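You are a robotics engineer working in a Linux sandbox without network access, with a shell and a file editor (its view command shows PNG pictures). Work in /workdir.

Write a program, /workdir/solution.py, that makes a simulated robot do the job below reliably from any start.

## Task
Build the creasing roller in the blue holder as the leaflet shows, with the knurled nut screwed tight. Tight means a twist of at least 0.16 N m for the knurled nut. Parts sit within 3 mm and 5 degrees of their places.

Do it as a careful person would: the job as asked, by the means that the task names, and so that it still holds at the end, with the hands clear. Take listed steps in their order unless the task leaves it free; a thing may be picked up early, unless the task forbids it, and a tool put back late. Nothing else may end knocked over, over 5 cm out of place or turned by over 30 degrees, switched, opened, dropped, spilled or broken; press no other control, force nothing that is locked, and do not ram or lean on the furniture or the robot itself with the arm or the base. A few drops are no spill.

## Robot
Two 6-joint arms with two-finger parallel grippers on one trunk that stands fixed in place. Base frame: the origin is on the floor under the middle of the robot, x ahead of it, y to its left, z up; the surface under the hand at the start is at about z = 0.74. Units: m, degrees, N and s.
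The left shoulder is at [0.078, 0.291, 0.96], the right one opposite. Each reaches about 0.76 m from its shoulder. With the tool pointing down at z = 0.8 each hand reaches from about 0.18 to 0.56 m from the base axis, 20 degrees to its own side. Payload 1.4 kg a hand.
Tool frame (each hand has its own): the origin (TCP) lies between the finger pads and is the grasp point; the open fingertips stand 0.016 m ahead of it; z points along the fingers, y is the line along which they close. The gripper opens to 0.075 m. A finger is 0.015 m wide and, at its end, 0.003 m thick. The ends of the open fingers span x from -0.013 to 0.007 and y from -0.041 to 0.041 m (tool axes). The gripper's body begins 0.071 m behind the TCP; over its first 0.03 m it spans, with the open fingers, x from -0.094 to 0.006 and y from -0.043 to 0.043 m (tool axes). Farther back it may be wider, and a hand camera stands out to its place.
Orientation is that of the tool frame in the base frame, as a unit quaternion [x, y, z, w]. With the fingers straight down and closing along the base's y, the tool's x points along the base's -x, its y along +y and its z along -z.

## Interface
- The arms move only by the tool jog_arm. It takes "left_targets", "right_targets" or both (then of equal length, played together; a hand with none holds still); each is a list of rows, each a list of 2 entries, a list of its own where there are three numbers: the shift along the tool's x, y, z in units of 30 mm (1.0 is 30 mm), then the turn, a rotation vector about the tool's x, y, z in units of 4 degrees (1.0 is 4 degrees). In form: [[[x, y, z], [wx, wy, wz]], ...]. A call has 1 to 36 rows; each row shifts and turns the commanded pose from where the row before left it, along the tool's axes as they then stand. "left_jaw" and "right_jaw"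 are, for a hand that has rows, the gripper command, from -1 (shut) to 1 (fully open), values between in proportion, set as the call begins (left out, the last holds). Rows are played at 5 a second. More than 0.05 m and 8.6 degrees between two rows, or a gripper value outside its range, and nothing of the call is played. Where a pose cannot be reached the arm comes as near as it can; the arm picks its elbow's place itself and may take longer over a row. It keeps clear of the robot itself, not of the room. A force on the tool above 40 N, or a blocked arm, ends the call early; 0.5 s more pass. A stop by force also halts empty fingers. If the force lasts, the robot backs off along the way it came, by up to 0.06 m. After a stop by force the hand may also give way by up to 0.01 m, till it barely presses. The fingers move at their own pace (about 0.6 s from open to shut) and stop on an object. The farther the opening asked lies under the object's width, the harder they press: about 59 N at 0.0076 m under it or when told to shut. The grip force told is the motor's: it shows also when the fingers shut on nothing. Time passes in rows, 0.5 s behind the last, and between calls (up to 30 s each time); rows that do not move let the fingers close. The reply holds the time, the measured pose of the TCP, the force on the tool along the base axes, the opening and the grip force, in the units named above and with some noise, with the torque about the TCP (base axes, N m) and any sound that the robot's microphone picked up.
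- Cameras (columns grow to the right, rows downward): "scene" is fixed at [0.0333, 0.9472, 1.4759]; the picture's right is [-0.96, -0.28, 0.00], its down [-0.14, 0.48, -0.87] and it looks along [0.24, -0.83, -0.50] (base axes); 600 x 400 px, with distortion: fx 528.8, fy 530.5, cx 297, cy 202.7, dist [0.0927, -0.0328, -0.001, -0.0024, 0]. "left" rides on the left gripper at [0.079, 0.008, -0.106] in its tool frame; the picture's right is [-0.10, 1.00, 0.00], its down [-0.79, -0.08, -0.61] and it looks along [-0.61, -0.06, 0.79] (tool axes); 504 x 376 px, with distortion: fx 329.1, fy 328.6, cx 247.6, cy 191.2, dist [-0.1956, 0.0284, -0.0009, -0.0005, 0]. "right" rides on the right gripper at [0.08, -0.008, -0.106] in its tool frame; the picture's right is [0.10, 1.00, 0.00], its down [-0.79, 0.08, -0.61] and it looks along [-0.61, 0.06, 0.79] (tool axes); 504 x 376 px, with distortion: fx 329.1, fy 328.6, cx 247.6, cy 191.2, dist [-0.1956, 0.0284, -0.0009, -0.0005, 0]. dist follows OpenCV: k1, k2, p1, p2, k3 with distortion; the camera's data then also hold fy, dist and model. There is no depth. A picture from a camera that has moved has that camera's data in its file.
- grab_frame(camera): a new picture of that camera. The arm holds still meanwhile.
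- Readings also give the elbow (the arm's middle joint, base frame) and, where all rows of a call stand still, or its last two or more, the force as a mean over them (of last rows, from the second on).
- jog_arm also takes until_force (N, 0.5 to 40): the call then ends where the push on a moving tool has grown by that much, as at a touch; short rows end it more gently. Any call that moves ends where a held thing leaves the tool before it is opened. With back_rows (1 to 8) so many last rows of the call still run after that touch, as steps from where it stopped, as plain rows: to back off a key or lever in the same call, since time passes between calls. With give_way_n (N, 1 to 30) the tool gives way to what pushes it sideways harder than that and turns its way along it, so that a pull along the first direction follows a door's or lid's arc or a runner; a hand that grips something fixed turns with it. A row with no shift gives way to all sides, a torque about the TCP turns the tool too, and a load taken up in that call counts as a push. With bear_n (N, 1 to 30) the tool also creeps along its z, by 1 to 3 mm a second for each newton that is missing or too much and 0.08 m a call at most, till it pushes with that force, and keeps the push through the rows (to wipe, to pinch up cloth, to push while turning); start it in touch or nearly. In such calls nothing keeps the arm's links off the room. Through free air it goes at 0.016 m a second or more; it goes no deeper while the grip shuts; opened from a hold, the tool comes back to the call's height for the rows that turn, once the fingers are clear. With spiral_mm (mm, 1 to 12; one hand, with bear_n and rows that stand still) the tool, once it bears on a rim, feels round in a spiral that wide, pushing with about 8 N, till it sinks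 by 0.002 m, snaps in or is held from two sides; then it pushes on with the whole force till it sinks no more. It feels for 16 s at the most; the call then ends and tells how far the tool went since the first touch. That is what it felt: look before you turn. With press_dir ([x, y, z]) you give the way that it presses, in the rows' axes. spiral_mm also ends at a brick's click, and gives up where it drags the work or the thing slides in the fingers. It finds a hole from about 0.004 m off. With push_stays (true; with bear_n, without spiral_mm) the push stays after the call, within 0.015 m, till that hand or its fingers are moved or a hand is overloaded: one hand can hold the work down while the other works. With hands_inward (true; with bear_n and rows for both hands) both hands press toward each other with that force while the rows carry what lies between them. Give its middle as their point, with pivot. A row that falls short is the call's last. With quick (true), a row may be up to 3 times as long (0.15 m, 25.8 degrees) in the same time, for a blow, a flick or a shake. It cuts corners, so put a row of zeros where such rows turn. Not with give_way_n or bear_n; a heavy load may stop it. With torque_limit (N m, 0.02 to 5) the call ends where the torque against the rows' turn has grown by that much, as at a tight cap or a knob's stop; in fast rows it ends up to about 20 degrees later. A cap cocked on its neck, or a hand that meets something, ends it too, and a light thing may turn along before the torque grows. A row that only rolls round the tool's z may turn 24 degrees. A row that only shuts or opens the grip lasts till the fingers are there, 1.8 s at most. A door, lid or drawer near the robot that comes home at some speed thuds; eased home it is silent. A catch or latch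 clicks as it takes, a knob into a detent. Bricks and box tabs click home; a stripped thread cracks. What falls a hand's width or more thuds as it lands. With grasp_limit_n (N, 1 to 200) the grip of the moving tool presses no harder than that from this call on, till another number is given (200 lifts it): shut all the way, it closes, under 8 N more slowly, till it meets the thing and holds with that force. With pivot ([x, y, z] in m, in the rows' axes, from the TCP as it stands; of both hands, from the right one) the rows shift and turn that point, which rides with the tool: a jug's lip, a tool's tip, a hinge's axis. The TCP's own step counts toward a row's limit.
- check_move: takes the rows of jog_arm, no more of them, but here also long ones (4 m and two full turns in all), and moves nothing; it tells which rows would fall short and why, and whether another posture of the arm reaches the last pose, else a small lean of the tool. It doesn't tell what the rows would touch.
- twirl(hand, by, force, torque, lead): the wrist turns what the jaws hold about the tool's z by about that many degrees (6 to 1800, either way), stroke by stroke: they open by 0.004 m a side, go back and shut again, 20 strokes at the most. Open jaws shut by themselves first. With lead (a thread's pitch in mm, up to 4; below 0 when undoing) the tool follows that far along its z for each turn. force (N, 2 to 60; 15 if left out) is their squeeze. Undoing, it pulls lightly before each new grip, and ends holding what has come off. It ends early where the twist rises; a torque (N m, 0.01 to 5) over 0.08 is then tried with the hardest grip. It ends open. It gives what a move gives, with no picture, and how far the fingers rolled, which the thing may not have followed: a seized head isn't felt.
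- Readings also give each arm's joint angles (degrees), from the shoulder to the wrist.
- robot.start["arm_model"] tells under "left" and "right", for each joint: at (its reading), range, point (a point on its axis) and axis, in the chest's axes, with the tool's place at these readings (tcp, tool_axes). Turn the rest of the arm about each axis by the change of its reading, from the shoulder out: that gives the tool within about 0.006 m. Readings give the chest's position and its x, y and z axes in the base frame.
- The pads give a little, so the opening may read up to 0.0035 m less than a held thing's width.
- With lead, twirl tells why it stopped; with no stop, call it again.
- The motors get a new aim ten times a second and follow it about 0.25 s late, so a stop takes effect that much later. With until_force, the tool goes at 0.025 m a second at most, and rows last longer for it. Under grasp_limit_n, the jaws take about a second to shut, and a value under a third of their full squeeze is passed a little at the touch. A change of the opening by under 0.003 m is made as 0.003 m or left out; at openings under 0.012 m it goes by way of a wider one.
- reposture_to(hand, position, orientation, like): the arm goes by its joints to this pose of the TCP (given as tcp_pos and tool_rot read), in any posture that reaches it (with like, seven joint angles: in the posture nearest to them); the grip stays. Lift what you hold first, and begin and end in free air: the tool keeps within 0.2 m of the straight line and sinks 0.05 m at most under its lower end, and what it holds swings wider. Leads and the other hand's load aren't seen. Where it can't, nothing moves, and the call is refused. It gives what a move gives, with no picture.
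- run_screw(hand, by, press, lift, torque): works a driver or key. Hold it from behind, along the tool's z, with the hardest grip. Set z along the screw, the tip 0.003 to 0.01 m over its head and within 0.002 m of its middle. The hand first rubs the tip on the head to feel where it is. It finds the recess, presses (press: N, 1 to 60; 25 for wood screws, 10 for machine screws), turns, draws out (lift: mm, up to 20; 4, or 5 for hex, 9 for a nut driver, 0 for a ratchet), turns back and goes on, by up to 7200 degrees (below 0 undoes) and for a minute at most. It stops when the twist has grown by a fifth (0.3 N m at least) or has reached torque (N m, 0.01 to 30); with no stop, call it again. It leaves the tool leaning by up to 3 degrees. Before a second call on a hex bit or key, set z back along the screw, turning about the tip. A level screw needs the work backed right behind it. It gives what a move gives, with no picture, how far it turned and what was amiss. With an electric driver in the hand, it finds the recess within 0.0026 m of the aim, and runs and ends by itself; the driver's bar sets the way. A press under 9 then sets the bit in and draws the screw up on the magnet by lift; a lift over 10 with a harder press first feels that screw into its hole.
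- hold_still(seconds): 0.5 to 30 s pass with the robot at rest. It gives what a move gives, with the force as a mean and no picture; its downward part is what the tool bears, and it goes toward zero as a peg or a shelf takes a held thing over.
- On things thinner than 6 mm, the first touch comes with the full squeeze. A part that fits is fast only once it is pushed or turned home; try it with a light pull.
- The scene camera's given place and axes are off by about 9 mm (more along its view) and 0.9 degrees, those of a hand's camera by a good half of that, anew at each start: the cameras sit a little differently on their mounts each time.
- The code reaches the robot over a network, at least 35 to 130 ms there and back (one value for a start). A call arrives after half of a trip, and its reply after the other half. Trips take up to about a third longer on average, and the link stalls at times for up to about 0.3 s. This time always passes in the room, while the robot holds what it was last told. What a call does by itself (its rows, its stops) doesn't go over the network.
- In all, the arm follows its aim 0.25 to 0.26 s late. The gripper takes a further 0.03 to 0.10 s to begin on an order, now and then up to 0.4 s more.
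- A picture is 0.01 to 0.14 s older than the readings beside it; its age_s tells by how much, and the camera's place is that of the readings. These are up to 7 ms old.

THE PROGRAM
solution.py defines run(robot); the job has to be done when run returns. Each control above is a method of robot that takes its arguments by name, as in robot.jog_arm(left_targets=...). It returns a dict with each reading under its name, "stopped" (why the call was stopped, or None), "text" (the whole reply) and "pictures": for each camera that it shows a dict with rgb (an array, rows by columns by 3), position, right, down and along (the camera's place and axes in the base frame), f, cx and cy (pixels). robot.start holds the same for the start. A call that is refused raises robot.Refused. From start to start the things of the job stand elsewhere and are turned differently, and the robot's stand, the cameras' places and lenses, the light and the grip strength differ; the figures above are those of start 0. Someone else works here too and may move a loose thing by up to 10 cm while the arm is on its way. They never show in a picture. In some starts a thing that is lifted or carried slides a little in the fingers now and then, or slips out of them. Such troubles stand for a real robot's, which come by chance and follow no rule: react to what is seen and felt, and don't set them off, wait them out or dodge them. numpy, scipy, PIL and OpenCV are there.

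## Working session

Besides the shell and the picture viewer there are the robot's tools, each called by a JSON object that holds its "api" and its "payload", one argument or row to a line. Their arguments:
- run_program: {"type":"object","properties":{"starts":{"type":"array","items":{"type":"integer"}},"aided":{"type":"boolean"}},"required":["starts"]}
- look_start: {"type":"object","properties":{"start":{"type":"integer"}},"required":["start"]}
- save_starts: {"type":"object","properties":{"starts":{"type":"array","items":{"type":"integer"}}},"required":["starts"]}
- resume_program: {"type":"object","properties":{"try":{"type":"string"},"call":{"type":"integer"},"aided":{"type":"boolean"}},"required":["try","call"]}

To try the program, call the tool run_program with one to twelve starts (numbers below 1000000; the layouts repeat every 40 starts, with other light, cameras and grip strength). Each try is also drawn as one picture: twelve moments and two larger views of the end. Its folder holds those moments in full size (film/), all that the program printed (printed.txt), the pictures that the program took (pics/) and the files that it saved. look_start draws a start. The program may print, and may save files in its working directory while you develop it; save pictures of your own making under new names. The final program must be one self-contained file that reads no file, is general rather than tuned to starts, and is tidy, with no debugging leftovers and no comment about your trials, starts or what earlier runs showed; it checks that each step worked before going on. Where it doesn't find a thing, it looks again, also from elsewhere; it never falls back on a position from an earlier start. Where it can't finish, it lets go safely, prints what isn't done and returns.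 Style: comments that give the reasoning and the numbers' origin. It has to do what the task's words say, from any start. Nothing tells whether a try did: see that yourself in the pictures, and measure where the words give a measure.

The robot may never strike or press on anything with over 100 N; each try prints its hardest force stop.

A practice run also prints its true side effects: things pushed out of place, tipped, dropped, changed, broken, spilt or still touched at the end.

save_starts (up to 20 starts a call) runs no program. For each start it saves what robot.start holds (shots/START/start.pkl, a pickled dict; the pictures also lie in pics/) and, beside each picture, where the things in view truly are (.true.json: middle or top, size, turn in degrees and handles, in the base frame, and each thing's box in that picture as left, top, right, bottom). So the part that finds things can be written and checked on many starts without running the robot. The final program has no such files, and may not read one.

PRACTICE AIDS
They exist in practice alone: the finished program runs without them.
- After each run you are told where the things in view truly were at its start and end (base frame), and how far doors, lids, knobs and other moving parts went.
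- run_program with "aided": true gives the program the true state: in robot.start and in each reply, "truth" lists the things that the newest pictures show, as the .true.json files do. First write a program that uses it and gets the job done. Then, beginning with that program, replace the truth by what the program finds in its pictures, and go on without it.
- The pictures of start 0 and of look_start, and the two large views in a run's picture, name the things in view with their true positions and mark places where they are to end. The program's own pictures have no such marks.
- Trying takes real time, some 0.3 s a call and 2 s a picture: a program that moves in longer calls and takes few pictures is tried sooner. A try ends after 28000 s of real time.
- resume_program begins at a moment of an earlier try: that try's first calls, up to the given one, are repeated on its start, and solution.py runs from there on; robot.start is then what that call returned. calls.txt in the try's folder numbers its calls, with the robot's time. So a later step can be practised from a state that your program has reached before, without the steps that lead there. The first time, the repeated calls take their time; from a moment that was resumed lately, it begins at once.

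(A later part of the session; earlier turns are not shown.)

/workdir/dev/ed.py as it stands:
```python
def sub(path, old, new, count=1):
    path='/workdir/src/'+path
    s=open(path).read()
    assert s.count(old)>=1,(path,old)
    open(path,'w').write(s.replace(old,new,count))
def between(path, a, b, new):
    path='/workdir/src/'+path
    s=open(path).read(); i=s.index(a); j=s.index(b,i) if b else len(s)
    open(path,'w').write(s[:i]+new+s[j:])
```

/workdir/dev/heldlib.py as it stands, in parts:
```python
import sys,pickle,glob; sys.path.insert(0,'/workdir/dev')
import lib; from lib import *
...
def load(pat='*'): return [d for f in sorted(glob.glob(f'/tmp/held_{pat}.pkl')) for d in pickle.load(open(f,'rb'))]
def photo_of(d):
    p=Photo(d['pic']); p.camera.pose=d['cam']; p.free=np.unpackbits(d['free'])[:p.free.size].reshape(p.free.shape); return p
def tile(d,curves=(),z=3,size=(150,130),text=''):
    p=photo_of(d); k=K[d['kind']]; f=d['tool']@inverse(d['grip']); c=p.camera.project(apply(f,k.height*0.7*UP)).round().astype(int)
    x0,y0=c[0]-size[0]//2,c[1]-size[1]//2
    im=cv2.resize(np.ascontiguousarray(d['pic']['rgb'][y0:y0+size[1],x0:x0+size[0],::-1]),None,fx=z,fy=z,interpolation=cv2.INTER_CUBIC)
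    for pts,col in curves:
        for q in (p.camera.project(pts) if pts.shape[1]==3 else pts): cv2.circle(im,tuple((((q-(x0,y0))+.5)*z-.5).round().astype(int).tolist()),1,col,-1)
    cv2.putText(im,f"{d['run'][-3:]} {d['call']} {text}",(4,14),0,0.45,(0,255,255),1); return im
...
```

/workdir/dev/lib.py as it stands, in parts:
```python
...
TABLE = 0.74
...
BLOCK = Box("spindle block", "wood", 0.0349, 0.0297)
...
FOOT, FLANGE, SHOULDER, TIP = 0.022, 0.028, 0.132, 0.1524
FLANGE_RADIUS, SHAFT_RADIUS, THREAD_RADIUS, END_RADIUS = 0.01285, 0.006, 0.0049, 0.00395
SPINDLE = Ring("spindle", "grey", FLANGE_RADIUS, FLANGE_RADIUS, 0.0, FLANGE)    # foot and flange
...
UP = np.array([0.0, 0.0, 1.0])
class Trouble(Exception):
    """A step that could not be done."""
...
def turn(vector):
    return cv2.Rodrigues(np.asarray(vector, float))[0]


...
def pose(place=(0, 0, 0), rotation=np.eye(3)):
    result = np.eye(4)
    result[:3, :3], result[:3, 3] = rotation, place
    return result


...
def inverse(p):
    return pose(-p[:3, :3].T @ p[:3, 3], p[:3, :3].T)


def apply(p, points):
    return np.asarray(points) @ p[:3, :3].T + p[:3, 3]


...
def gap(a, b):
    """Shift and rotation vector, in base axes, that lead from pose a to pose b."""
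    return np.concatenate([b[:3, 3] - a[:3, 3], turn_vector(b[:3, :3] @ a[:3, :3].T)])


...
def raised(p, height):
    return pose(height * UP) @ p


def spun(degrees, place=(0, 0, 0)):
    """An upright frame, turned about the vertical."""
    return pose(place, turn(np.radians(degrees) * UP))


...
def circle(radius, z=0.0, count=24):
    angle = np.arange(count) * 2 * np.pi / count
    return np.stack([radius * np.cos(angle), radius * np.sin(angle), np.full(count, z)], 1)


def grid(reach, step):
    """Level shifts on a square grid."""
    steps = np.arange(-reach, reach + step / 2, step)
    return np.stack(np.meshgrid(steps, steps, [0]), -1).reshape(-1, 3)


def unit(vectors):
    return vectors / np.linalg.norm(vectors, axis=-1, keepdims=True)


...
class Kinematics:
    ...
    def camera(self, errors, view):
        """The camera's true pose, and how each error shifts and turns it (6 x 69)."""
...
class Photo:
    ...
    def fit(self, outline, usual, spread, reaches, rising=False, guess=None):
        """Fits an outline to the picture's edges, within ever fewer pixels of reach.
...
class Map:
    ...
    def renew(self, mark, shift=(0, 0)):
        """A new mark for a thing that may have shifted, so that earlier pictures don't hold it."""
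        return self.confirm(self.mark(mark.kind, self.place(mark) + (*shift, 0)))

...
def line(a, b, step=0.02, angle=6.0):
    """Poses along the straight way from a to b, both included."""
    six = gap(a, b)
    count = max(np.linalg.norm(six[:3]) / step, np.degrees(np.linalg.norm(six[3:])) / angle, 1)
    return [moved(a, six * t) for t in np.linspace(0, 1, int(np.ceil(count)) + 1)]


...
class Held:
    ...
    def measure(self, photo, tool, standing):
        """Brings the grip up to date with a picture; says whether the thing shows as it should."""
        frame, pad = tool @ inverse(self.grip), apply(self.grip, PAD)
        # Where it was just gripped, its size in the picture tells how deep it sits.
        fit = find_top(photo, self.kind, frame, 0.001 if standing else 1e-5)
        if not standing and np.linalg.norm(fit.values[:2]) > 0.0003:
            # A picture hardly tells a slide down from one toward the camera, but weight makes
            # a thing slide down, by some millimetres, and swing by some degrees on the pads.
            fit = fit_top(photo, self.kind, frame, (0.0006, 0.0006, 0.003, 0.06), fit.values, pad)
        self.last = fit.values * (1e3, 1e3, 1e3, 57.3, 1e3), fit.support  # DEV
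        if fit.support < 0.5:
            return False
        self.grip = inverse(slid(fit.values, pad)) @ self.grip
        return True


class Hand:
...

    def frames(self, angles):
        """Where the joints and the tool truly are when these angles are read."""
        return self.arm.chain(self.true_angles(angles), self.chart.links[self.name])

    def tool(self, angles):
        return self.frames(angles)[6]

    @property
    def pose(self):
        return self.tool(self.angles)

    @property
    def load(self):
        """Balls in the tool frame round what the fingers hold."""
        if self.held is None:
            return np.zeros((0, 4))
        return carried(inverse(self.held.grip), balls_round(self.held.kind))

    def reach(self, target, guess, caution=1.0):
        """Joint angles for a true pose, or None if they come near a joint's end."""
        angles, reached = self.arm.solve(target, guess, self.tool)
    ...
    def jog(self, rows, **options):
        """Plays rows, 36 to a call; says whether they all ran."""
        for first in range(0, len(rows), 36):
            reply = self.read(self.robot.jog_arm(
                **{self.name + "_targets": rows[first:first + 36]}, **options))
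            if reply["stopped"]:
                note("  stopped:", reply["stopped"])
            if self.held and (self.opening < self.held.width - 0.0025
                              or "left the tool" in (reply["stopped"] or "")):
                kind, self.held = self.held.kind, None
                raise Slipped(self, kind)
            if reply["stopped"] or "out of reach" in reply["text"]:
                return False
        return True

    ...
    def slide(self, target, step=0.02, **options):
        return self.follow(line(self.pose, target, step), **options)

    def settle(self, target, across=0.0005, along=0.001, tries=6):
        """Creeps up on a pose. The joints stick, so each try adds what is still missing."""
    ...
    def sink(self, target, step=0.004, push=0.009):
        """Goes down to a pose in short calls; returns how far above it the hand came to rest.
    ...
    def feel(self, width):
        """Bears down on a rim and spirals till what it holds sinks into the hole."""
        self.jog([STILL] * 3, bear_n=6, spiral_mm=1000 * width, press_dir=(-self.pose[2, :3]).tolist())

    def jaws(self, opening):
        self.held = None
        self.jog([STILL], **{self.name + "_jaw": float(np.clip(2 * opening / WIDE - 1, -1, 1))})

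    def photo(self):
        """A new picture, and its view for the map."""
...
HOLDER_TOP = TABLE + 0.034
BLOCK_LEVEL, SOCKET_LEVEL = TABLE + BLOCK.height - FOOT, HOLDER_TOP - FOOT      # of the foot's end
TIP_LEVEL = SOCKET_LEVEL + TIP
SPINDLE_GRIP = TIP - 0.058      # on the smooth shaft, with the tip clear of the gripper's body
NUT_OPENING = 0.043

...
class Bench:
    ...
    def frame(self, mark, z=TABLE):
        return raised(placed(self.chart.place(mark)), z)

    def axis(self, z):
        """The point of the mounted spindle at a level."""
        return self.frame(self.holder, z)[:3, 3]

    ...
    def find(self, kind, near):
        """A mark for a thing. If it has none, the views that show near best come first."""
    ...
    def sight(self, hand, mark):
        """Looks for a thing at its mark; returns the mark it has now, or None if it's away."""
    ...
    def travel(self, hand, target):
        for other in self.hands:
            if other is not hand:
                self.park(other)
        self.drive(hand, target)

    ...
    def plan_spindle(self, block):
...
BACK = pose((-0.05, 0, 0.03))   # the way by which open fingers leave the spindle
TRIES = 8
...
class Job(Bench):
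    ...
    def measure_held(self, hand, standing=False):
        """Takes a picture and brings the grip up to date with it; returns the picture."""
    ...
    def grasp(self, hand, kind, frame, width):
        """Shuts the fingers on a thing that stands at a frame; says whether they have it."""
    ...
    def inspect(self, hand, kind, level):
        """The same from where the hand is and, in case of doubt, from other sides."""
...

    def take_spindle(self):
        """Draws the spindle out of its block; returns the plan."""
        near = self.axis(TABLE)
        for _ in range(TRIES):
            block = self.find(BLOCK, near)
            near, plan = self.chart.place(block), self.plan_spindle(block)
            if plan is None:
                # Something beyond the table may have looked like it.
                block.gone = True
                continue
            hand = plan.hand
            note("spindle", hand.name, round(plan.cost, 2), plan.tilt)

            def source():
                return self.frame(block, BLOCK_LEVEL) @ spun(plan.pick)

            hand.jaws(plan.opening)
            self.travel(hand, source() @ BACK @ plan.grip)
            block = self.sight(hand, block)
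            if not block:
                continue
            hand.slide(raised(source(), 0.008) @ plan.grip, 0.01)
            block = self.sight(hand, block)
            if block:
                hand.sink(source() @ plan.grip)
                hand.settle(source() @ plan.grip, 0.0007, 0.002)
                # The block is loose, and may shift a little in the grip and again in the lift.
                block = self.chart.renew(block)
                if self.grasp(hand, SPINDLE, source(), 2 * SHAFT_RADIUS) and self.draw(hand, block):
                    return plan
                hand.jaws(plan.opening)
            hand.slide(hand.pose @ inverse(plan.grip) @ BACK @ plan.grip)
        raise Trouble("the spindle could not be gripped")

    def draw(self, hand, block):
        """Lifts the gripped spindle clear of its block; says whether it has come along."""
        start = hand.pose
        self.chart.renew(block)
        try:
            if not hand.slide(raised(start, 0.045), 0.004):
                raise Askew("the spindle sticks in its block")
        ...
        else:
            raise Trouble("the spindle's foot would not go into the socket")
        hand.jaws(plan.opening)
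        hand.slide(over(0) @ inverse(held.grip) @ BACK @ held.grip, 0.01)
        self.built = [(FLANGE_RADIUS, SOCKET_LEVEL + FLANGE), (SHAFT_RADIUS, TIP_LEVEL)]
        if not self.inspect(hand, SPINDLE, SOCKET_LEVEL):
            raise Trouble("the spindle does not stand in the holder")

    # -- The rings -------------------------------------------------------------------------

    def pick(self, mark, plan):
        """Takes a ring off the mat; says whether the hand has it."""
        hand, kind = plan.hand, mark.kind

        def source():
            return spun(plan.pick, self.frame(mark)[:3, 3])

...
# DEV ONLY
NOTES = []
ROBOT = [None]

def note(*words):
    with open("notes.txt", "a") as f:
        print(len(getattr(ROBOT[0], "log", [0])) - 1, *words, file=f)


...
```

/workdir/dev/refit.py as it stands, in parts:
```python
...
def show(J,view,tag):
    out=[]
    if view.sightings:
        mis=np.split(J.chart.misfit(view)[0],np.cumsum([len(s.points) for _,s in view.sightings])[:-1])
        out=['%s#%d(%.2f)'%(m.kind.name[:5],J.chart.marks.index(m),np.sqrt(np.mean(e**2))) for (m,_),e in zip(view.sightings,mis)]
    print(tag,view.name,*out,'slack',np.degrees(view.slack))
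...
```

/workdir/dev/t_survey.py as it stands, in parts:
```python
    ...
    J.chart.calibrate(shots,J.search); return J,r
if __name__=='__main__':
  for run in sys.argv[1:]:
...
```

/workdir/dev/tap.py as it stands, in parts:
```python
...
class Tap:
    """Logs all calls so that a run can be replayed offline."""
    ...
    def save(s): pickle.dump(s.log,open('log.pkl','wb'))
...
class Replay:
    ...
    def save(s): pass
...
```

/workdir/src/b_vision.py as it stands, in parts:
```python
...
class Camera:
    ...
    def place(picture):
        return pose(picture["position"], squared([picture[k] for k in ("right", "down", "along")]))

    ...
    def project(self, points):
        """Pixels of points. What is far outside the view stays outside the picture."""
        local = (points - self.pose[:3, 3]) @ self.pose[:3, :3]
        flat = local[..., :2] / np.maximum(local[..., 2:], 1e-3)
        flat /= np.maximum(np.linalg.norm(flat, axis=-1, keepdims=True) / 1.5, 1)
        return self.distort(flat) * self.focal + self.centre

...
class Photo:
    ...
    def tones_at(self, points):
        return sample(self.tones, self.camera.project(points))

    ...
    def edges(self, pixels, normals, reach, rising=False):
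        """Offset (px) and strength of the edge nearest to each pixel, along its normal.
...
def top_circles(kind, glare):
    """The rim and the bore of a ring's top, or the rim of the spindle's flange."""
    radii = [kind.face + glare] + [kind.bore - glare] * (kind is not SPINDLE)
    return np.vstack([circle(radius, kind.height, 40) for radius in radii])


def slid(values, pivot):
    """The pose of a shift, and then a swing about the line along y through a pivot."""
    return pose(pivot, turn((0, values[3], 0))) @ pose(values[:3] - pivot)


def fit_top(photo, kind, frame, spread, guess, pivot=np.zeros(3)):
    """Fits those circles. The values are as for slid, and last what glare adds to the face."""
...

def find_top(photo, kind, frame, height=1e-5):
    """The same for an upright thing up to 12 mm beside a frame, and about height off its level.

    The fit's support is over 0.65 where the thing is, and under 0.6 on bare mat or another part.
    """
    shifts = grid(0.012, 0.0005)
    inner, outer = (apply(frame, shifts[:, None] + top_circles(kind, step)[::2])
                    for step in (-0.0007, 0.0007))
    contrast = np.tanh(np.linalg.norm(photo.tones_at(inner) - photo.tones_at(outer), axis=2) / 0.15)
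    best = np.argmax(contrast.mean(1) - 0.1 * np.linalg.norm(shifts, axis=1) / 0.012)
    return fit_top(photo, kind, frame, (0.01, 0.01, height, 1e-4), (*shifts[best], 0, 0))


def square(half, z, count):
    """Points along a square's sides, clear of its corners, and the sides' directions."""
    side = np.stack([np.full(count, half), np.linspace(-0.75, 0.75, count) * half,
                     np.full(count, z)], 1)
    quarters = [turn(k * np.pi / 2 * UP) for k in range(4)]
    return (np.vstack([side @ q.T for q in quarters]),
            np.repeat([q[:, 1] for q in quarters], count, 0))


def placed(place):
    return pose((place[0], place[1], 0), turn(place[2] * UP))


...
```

View /workdir/v/a.png

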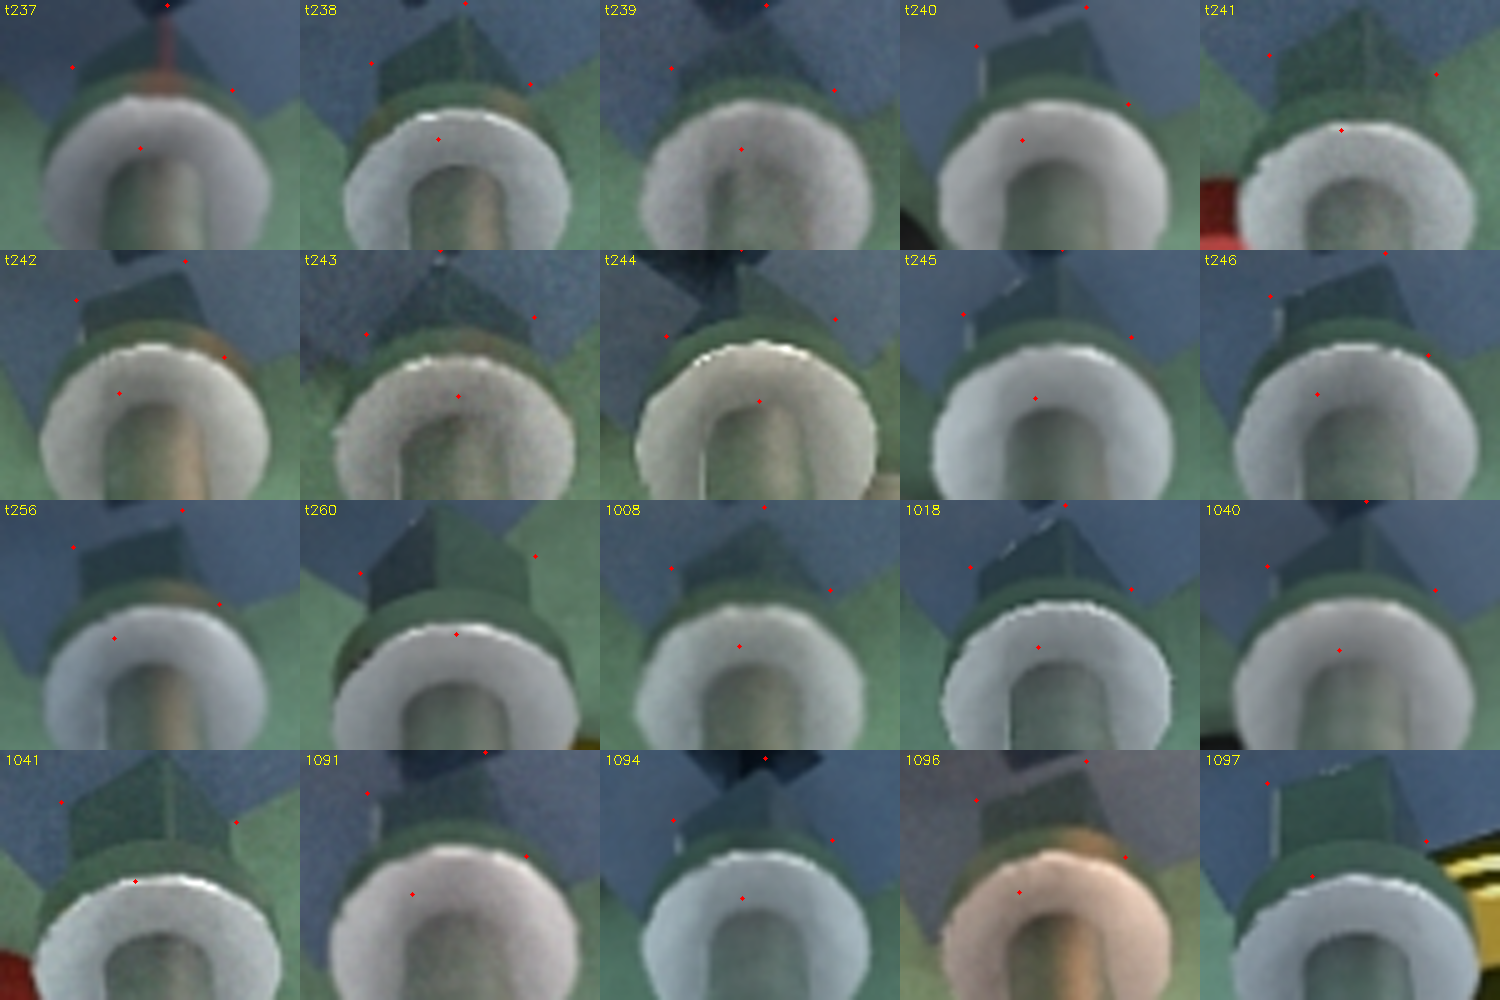

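```bash
cat > /tmp/tt3.py <<'P'
import sys; sys.path.insert(0,'/workdir/dev'); sys.path.insert(0,'/tmp')
from heldlib import *
def foot_outline(frame,eye,yaw0,half0):
    """points/directions builder with a fixed choice of visible points"""
    def raw(yaw,half,z,ch=0.0006):
        R=turn(yaw*UP); b,al=square(half,z,8); b,al=b@R.T,al@R.T
        cs=circle(half*2**.5-ch,count=4)@turn((yaw+np.pi/4)*UP).T
        v=(cs[:,None]+(z+np.linspace(0.002,0.012,6))[:,None]*UP).reshape(-1,3)
        return b,al,v,cs
    b,al,v,cs=raw(yaw0,half0,0)
    toward=unit(eye*(1,1,0)); side=np.cross(UP,toward)
    near=np.cross(al,UP)@toward>0.3
    s=cs@side; outer=np.repeat((s==s.max())|(s==s.min()),6)
    pts=np.vstack([b,v]); hit=pts+(eye-pts)*((FOOT-pts[:,2])/(eye[2]-pts[:,2]))[:,None]
    keep=np.r_[near,outer]&(np.linalg.norm(hit[:,:2],axis=1)>FLANGE_RADIUS+0.001)
    def outline(q):
        b,al,v,cs=raw(q[0],q[1],q[2])
        return apply(frame,np.vstack([b,v])[keep]+(0,q[3],0)),np.vstack([al,np.sign(np.repeat(s,6))[:,None]*UP])[keep]@frame[:3,:3].T
    return outline
D=load('sp*'); last=None; R=[]
for d in D:
    k=0 if d['run']!=last else k+1; last=d['run']
    if k!=2 or not d['ok']: continue
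    p=photo_of(d); frame=d['tool']@inverse(d['after']); eye=apply(inverse(frame),p.camera.pose[:3,3])
    true=np.radians(d['truth'][0][2])-np.arctan2(frame[1,0],frame[0,0])
    f=p.fit(foot_outline(frame,eye,true,0.0068),(true,0.0068,0.0008,0),(0.2,0.001,0.002,0.0003),(2.5,2,1.5))
    R.append((np.degrees(f.values[0]-true),*(f.values[1:]*1e3),f.support,len(f.good)))
R=np.array(R); print(R.T); print(np.median(R,0),R.std(0))
P
cd /tmp; python tt3.py
```

```text
[[ 0.03  0.43 -0.11  0.3  -1.36 -0.06  0.98 -0.2   1.29 -0.74 -2.49 -0.7   0.8  -0.13  0.55 -0.27  0.06  0.23  1.7   0.31 -0.56  1.02  0.05  0.47 -0.14  0.29 -3.25 -1.69  0.85  4.89  1.84]
 [ 7.14  7.14  6.86  6.76  7.14  7.13  7.25  6.6   6.68  6.77  7.15  6.98  6.74  7.15  6.64  7.01  6.66  6.84  7.13  6.74  7.05  6.5   7.2   6.73  6.58  6.76  7.26  6.85  7.11  6.84  6.89]
 [ 1.3   0.98  0.75  0.99  1.11  1.3   2.06  1.04  0.16  0.65  1.89  0.77  0.71  2.19  0.39  1.22  0.53  1.    1.28  0.59  1.45  0.49  1.22 -0.24  2.3   0.67  1.01  1.13  1.68 -0.88  1.35]
 [-0.17 -0.06 -0.18  0.2   0.08 -0.02  0.02  0.03  0.04  0.39 -0.05 -0.06  0.11  0.12  0.05 -0.06  0.33  0.12 -0.02  0.29 -0.17  0.03  0.09  0.18  0.15  0.26 -0.04 -0.04  0.1   0.39 -0.02]
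 [ 1.    1.    0.94  1.    1.    0.94  1.    0.69  1.    0.94  1.    1.    0.94  1.    0.94  0.95  1.    0.78  0.94  0.91  0.86  1.    0.86  1.    1.    0.95  1.    0.95  0.95  0.88  1.  ]
 [17.   19.   18.   18.   22.   16.   19.   16.   18.   16.   12.   22.   18.   18.   18.   22.   17.   18.   18.   22.   21.   12.   22.   16.   17.   22.   12.   19.   19.   16.   12.  ]]
[ 0.06  6.86  1.01  0.04  0.95 18.  ] [1.37 0.22 0.66 0.15 0.07 2.98]
```

```bash
cat > /tmp/tt4.py <<'P'
import sys; sys.path.insert(0,'/workdir/dev'); sys.path.insert(0,'/tmp')
from heldlib import *
import time
HALF=0.007
def find_foot(photo, frame, dbg=False):
    """The yaw (degrees) of the spindle's square foot in its frame, or None."""
    eye = apply(inverse(frame), photo.camera.pose[:3, 3])
    toward = unit(eye * (1, 1, 0))
    end, along = square(HALF, 0.001, 8)
    corners = circle(1.35 * HALF, count=4) @ turn(np.pi / 4 * UP).T
    model = np.vstack([end, *(corners + z * UP for z in np.linspace(0.003, 0.012, 6))])
    fits = []
    for yaw in np.radians(np.arange(0, 90, 7.5)):
        r=turn(yaw*UP)
        points, across = model @ r.T, corners @ r.T @ np.cross(UP, toward)
        shown = np.r_[np.cross(along @ r.T, UP) @ toward > 0.3, np.tile(abs(across) > abs(across).mean() - 1e-9, 6)]
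        under = points + (eye - points) * ((FOOT - points[:, 2:]) / (eye[2] - points[:, 2:]))
        shown &= np.linalg.norm(under[:, :2], axis=1) > FLANGE_RADIUS + 0.001
        ways = np.vstack([along, np.outer(np.tile(np.sign(across), 6), UP)])
        def outline(v):
            now = frame @ pose((v[1], v[2], 0), turn(v[0] * UP))
            return apply(now, model[shown]), ways[shown] @ now[:3, :3].T
        fit = photo.fit(outline, (yaw, 0, 0), (0.1, 0.0004, 0.0003), (2.5, 1.5, 1.5), rising=True)
        px=photo.camera.project(outline(fit.values)[0]); mis=((fit.pixels-px)*fit.normals).sum(1)
        strength=photo.edges(px,fit.normals,1.0,True)[1]
        fits.append((np.mean(np.exp(-0.5*(mis/0.4)**2)*(strength>1.5)), np.degrees(fit.values[0]),fit.support,np.median(strength)))
    return sorted(fits)[::-1]
if __name__=='__main__':
  D=load('sp*'); last=None; R={}
  for d in D:
    k=0 if d['run']!=last else k+1; last=d['run']
    if k==0 or not d['ok']: continue
    p=photo_of(d); frame=d['tool']@inverse(d['after'])
    true=d['truth'][0][2]-np.degrees(np.arctan2(frame[1,0],frame[0,0]))
    t=time.time(); f=np.array(find_foot(p,frame)); e=(f[:,1]-true+45)%90-45
    other=f[abs((f[:,1]-f[0,1]+45)%90-45)>6]
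    R.setdefault(min(k,4),[]).append((e[0],f[0,0],other[0,0],f[0,3]))
  print(time.time()-t)
  for k,v in R.items(): print(k); print(np.array(v).T)
P
cd /tmp; python tt4.py
```

```text
0.02897047996520996
1
[[-18.55  -9.39 -19.21 -11.63 -14.52  -3.69  22.75  -1.33 -19.17 -12.   -11.1    0.04 -15.92  -5.92  -7.    -1.77 -10.89 -19.38  -4.63   4.36  -2.73   0.23  -8.63   0.9  -39.72   0.2
    0.82  26.28  22.83  -1.61  -6.9 ]
 [  0.36   0.6    0.29   0.45   0.42   0.59   0.39   0.46   0.33   0.5    0.42   0.45   0.32   0.46   0.46   0.45   0.39   0.31   0.45   0.59   0.38   0.83   0.48   0.71   0.74   0.74
    0.69   0.38   0.36   0.7    0.49]
 [  0.24   0.38   0.24   0.27   0.39   0.56   0.35   0.39   0.29   0.26   0.41   0.29   0.32   0.38   0.28   0.45   0.22   0.25   0.27   0.44   0.29   0.38   0.43   0.34   0.68   0.44
    0.38   0.32   0.3    0.37   0.2 ]
 [  0.     8.11   2.94   3.08   0.     7.22   1.55   5.61   1.38   3.17   0.    12.12   0.     3.66   3.57   0.     2.29   0.64   0.    15.7    0.     3.86   5.21   2.62  13.15  17.59
    3.75   1.35   2.79  13.09   1.93]]
2
[[  0.42  -0.49  -0.84  -0.69  -0.95  -0.03   1.13   1.3  -14.86   1.77  -2.09   1.05  -3.71  -1.11   0.94  -1.46 -11.45  -2.99   2.26  -5.12   0.68  -0.62  -0.78  -0.46  22.58  -2.27
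   -3.2   -1.45   2.35  -4.4    1.12]
 [  0.84   0.89   0.69   0.88   0.76   0.83   0.88   0.59   0.66   0.88   0.92   0.73   0.74   0.84   0.84   0.92   0.68   0.49   0.94   0.77   0.73   0.86   0.8    0.81   0.4    0.65
    0.89   0.7    0.87   0.8    0.88]
 [  0.53   0.3    0.63   0.35   0.69   0.41   0.44   0.45   0.61   0.49   0.42   0.63   0.6    0.66   0.47   0.48   0.51   0.47   0.41   0.4    0.6    0.58   0.59   0.38   0.36   0.49
    0.69   0.57   0.39   0.36   0.42]
 [  7.89  14.96   9.68  16.55  10.96  17.5   11.59  10.18  12.6   19.44  16.52  15.95   9.9   18.01  13.03  11.82   3.34   3.2   17.63  25.67  10.24  22.85  12.27  17.2    4.33  32.14
   16.2    7.68   7.85  14.22  17.8 ]]
3
[[  0.3    0.07 -20.53   1.71   1.93   0.7    0.08  -0.35   0.11   1.14  -1.17  -1.03   0.96   0.33   0.17  -0.67   0.49   0.14  -0.09  -4.24  -0.27  -2.76  -0.44   1.34 -36.96  -4.59
    1.12   1.06  -0.04   0.77  -0.46]
 [  0.89   0.84   0.52   0.77   0.58   0.9    0.9    0.92   0.9    0.77   0.83   0.84   0.73   0.86   0.93   0.79   0.65   0.86   0.72   0.57   0.62   0.94   0.74   0.8    0.3    0.45
    0.74   0.64   0.84   0.85   0.8 ]
 [  0.54   0.47   0.42   0.36   0.51   0.4    0.38   0.51   0.29   0.29   0.35   0.37   0.63   0.62   0.51   0.35   0.36   0.31   0.49   0.31   0.49   0.5    0.56   0.54   0.25   0.42
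    0.36   0.52   0.28   0.37   0.32]
 [ 12.81  30.48  19.51  27.04   8.82  14.1   25.55  33.67  24.8   23.44  25.72  24.94  18.84  40.52  33.92  29.11  10.98  30.91  27.18   8.91   8.1   17.91  17.61  23.16  15.89  19.74
   25.42  13.33  13.14  26.15  17.01]]
4
[[13.27 16.46 12.71 15.99 20.35 12.08 -0.32 17.12 -3.62 11.77 14.9  13.82 -2.3  15.92 32.45 -1.18]
 [ 0.76  0.78  0.85  0.8   0.31  0.87  0.89  0.78  0.41  0.69  0.83  0.57  0.88  0.76  0.54  0.69]
 [ 0.54  0.36  0.56  0.46  0.26  0.45  0.52  0.52  0.36  0.5   0.43  0.48  0.51  0.56  0.51  0.57]
 [17.89 40.84 19.5  22.35  5.4  38.39  9.53 30.36  0.51 19.24 30.83 30.93 20.96 32.58  5.82 19.29]]
```

```bash
cd /workdir; python - <<'P'
import sys; sys.path.insert(0,'dev')
from ed import *
sub('a_base.py','''FLANGE_RADIUS, SHAFT_RADIUS''','''FOOT_HALF = 0.007
FLANGE_RADIUS, SHAFT_RADIUS''')
between('b_vision.py','def find_top(','def square(','''def clearest(photo, kind, frames, costs):
    """The index of the frame at which a thing's circles lie best on edges, less its cost."""
    inner, outer = (top_circles(kind, step)[::2] @ frames[:, :3, :3].transpose(0, 2, 1)
                    + frames[:, None, :3, 3] for step in (-0.0007, 0.0007))
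    contrast = np.tanh(np.linalg.norm(photo.tones_at(inner) - photo.tones_at(outer), axis=2) / 0.15)
    return np.argmax(contrast.mean(1) - costs)


def find_top(photo, kind, frame, height=1e-5):
    """Fits an upright thing that is up to 12 mm beside a frame, and about height off its level.

    The fit's support is over 0.65 where the thing is, and under 0.6 on bare mat or another part.
    """
    shifts = grid(0.012, 0.0005)
    best = clearest(photo, kind, frame @ np.array([pose(shift) for shift in shifts]),
                    0.1 * np.linalg.norm(shifts, axis=1) / 0.012)
    return fit_top(photo, kind, frame, (0.01, 0.01, height, 1e-4), (*shifts[best], 0, 0))


def find_flange(photo, frame, pivot):
    """A first guess for fit_top, where the spindle has slid by up to 5 cm and swung by 30 degrees."""
    guesses = np.array(list(product([0], (-0.0007, 0, 0.0007), np.arange(-0.05, 0.005, 0.002),
                                    np.arange(-0.5, 0.5, 0.006), [0])))
    frames = frame @ np.array([slid(guess, pivot) for guess in guesses])
    return guesses[clearest(photo, SPINDLE, frames, 0.1 * abs(guesses[:, 3]))]


''')
sub('b_vision.py','''def placed(place):''','''def find_foot(photo, frame):
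    """The yaw (degrees) of the spindle's foot in its frame, or None.

    The foot mirrors what lies under it, only darker, so it needs a plain ground to show.
    """
    eye = apply(inverse(frame), photo.camera.pose[:3, 3])
    toward = unit(eye * (1, 1, 0))
    # Its outline is the near sides of its end, and the two outer ones of its rounded edges.
    end, along = square(FOOT_HALF, 0.001, 8)
    corners = apply(spun(45), circle(1.35 * FOOT_HALF, count=4))
    model = np.vstack([end, *(corners + z * UP for z in np.linspace(0.003, 0.012, 6))])
    best = (0.7, None)
    for yaw in np.arange(0, 90, 7.5):
        points, across = apply(spun(yaw), model), apply(spun(yaw), corners) @ np.cross(UP, toward)
        on_flange = points + (eye - points) * (FOOT - points[:, 2:]) / (eye[2] - points[:, 2:])
        shown = (np.r_[np.cross(apply(spun(yaw), along), UP) @ toward > 0.3,
                       np.tile(abs(across) > abs(across).mean() - 1e-9, 6)]
                 & (np.linalg.norm(on_flange[:, :2], axis=1) > FLANGE_RADIUS + 0.001))
        ways = np.vstack([along, np.outer(np.tile(np.sign(across), 6), UP)])

        def outline(v):
            now = frame @ spun(v[2], (v[0], v[1], 0))
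            return apply(now, model[shown]), ways[shown] @ now[:3, :3].T

        fit = photo.fit(outline, (0, 0, yaw), (0.0004, 0.0003, 6), (2.5, 1.5, 1.5), rising=True)
        misfit = ((fit.pixels - photo.camera.project(outline(fit.values)[0])) * fit.normals).sum(1)
        score = np.mean(fit.good * np.exp(-0.5 * (misfit / 0.4) ** 2))
        note_foot = (score, fit.values[2])  # DEV
        if score > best[0]:
            best = (score, fit.values[2])
    note("  foot", best)
    return best[1]


def placed(place):''')
sub('b_vision.py','''        note_foot = (score, fit.values[2])  # DEV
''','')
between('d_motion.py','''        if not standing and np.linalg.norm''','''        self.last =''','''        if not standing and (np.linalg.norm(fit.values[:2]) > 0.0003 or fit.support < 0.6):
            # A picture hardly tells a slide down from one toward the camera, but weight makes
            # a thing slide down, by some millimetres, and swing by some degrees on the pads.
            # The long spindle can go much farther than a ring.
            guess, spread = fit.values, np.array([0.0006, 0.0006, 0.003, 0.06])
            if self.kind is SPINDLE:
                guess = find_flange(photo, frame, pad)
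                spread += abs(guess[:4])
            fit = fit_top(photo, self.kind, frame, spread, guess, pad)
''')
sub('d_motion.py','''            if self.held and (self.opening < self.held.width - 0.0025
                              or "left the tool" in (reply["stopped"] or "")):
''','''            # Empty fingers have either gone slack or shut.
            if self.held and (reply[self.name + "_gripper_force"] < 5 or self.opening < 0.005
                              or "left the tool" in (reply["stopped"] or "")):
''')
sub('e_job.py','''SPINDLE_GRIP = TIP - 0.058      # on the smooth shaft, with the tip clear of the gripper's body
''','''SPINDLE_GRIP = TIP - 0.068      # low on the shaft, with the tip just clear of the gripper's body
''')
between('f_steps.py','    def take_spindle(self):','    # -- The rings','''    def take_spindle(self):
        """Grips the spindle in its block; returns the plan."""
        near = self.axis(TABLE)
        for _ in range(TRIES):
            block = self.find(BLOCK, near)
            near, plan = self.chart.place(block), self.plan_spindle(block)
            if plan is None:
                # Something beyond the table may have looked like it.
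                block.gone = True
                continue
            hand = plan.hand
            note("spindle", hand.name, round(plan.cost, 2), plan.tilt)

            def source():
                return self.frame(block, BLOCK_LEVEL) @ spun(plan.pick)

            hand.jaws(plan.opening)
            self.travel(hand, source() @ BACK @ plan.grip)
            block = self.sight(hand, block)
            if not block:
                continue
            hand.slide(raised(source(), 0.008) @ plan.grip, 0.01)
            block = self.sight(hand, block)
            if block:
                hand.sink(source() @ plan.grip)
                hand.settle(source() @ plan.grip, 0.0007, 0.002)
                # The block is loose, and may shift a little in the grip and again in the lift.
                block = self.chart.renew(block)
                if self.grasp(hand, SPINDLE, source(), 2 * SHAFT_RADIUS):
                    self.chart.renew(block)
                    self.in_block = False
                    return plan
                hand.jaws(plan.opening)
            hand.slide(hand.pose @ inverse(plan.grip) @ BACK @ plan.grip)
        raise Trouble("the spindle could not be gripped")

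    def carry(self, hand, goal):
        """Brings the held spindle to a frame; returns a picture of it there.

        It goes low and in stages of 5 cm: if it slides, its foot meets the mat before its
        tip has left the fingers, and the next picture shows that before it has dragged far.
        """
        for _ in range(3 * TRIES):
            try:
                photo = self.measure_held(hand)
            except Askew:
                hand.slide(raised(hand.pose, 0.008), 0.004)
                continue
            stages = line(hand.held_frame, goal, 0.05, 30)
            missing = gap(stages[0], goal)
            if missing[2] > 0.006:
                # Rising, the hand trails its command by about 5 mm.
                hand.slide(raised(hand.pose, missing[2] + 0.005), 0.004)
            elif np.linalg.norm(missing[:2]) > 0.005 or np.linalg.norm(missing[3:]) > 0.04:
                hand.slide(pose(missing[2] * UP) @ pose((*stages[1][:2, 3], stages[0][2, 3]),
                                                        stages[1][:3, :3]) @ hand.held.grip, 0.012)
            else:
                return photo
        raise Trouble("the spindle could not be carried to the holder")

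    def mount_spindle(self):
        plan = self.take_spindle()
        hand, held, yaw = plan.hand, plan.hand.held, plan.place
        yaw += TWIST  # DEV

        def over(lift, y=0.0):
            """The spindle's frame with its foot's end so high over the holder's top."""
            return self.frame(self.holder, HOLDER_TOP + lift) @ spun(yaw) @ pose((0, y, 0))

        for attempt in range(TRIES):
            if attempt:
                # It may have turned in the fingers. Beside the socket, the foot shows well.
                photo = self.carry(hand, over(0.016, 0.018 * (-1) ** attempt))
                foot = find_foot(photo, hand.held_frame)
                if foot is not None:
                    yaw -= (yaw + foot + 45) % 90 - 45
                note("  yaw", yaw, plan.place)
            self.carry(hand, over(0.016))
            hand.sink(over(0.003) @ held.grip)
            with suppress(Askew):
                self.measure_held(hand)
                hand.settle(over(0.003) @ held.grip, 0.0004, 0.0025)
                note("  aimed", gap(over(0), hand.held_frame)[:3] * 1e3)
                if hand.sink(over(-0.008) @ held.grip, 0.003) > 0.004:
                    hand.feel(0.003)
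                    note("  felt", gap(over(0), hand.held_frame)[:3] * 1e3)
                hand.sink(over(-FOOT - 0.001) @ held.grip, 0.005)
                # It is only let go where a picture shows at least half of its foot in the socket.
                self.measure_held(hand)
                if hand.held_frame[2, 3] < HOLDER_TOP - FOOT / 2:
                    break
        else:
            raise Trouble("the spindle's foot would not go into the socket")
        hand.jaws(plan.opening)
        hand.slide(over(-FOOT) @ BACK @ held.grip, 0.01)
        self.built = [(FLANGE_RADIUS, SOCKET_LEVEL + FLANGE), (SHAFT_RADIUS, TIP_LEVEL)]
        if not self.inspect(hand, SPINDLE, SOCKET_LEVEL):
            raise Trouble("the spindle does not stand in the holder")

''')
sub('f_steps.py','''                hand.slide(pose(missing[2] * UP) @ pose((*stages[1][:2, 3], stages[0][2, 3]),
                                                        stages[1][:3, :3]) @ hand.held.grip, 0.012)
''','''                stages[1][2, 3] = goal[2, 3]
                hand.slide(stages[1] @ hand.held.grip, 0.012)
''')
sub('d_motion.py','''    @property
    def load(self):''','''    @property
    def held_frame(self):
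        return self.pose @ inverse(self.held.grip)

    @property
    def load(self):''')
sub('z_dev.py','NOTES = []','NOTES = []\nTWIST = 0')
P
bash dev/build.sh; cat > solution.py <<'P'
import sys; sys.path.insert(0,'/workdir/dev')
import lib, numpy as np
from tap import *
def run(robot):
    robot=Tap(robot); lib.ROBOT[0]=robot
    lib.TWIST=float(np.random.default_rng().uniform(8,25)*np.random.default_rng().choice([-1,1])); print('twist',lib.TWIST)
    lib.Job.stack=lambda s,k: None; lib.Job.screw_nut=lambda s: None
    try: lib.run(robot)
    finally: robot.save()
P
```

```text
(no output)
```

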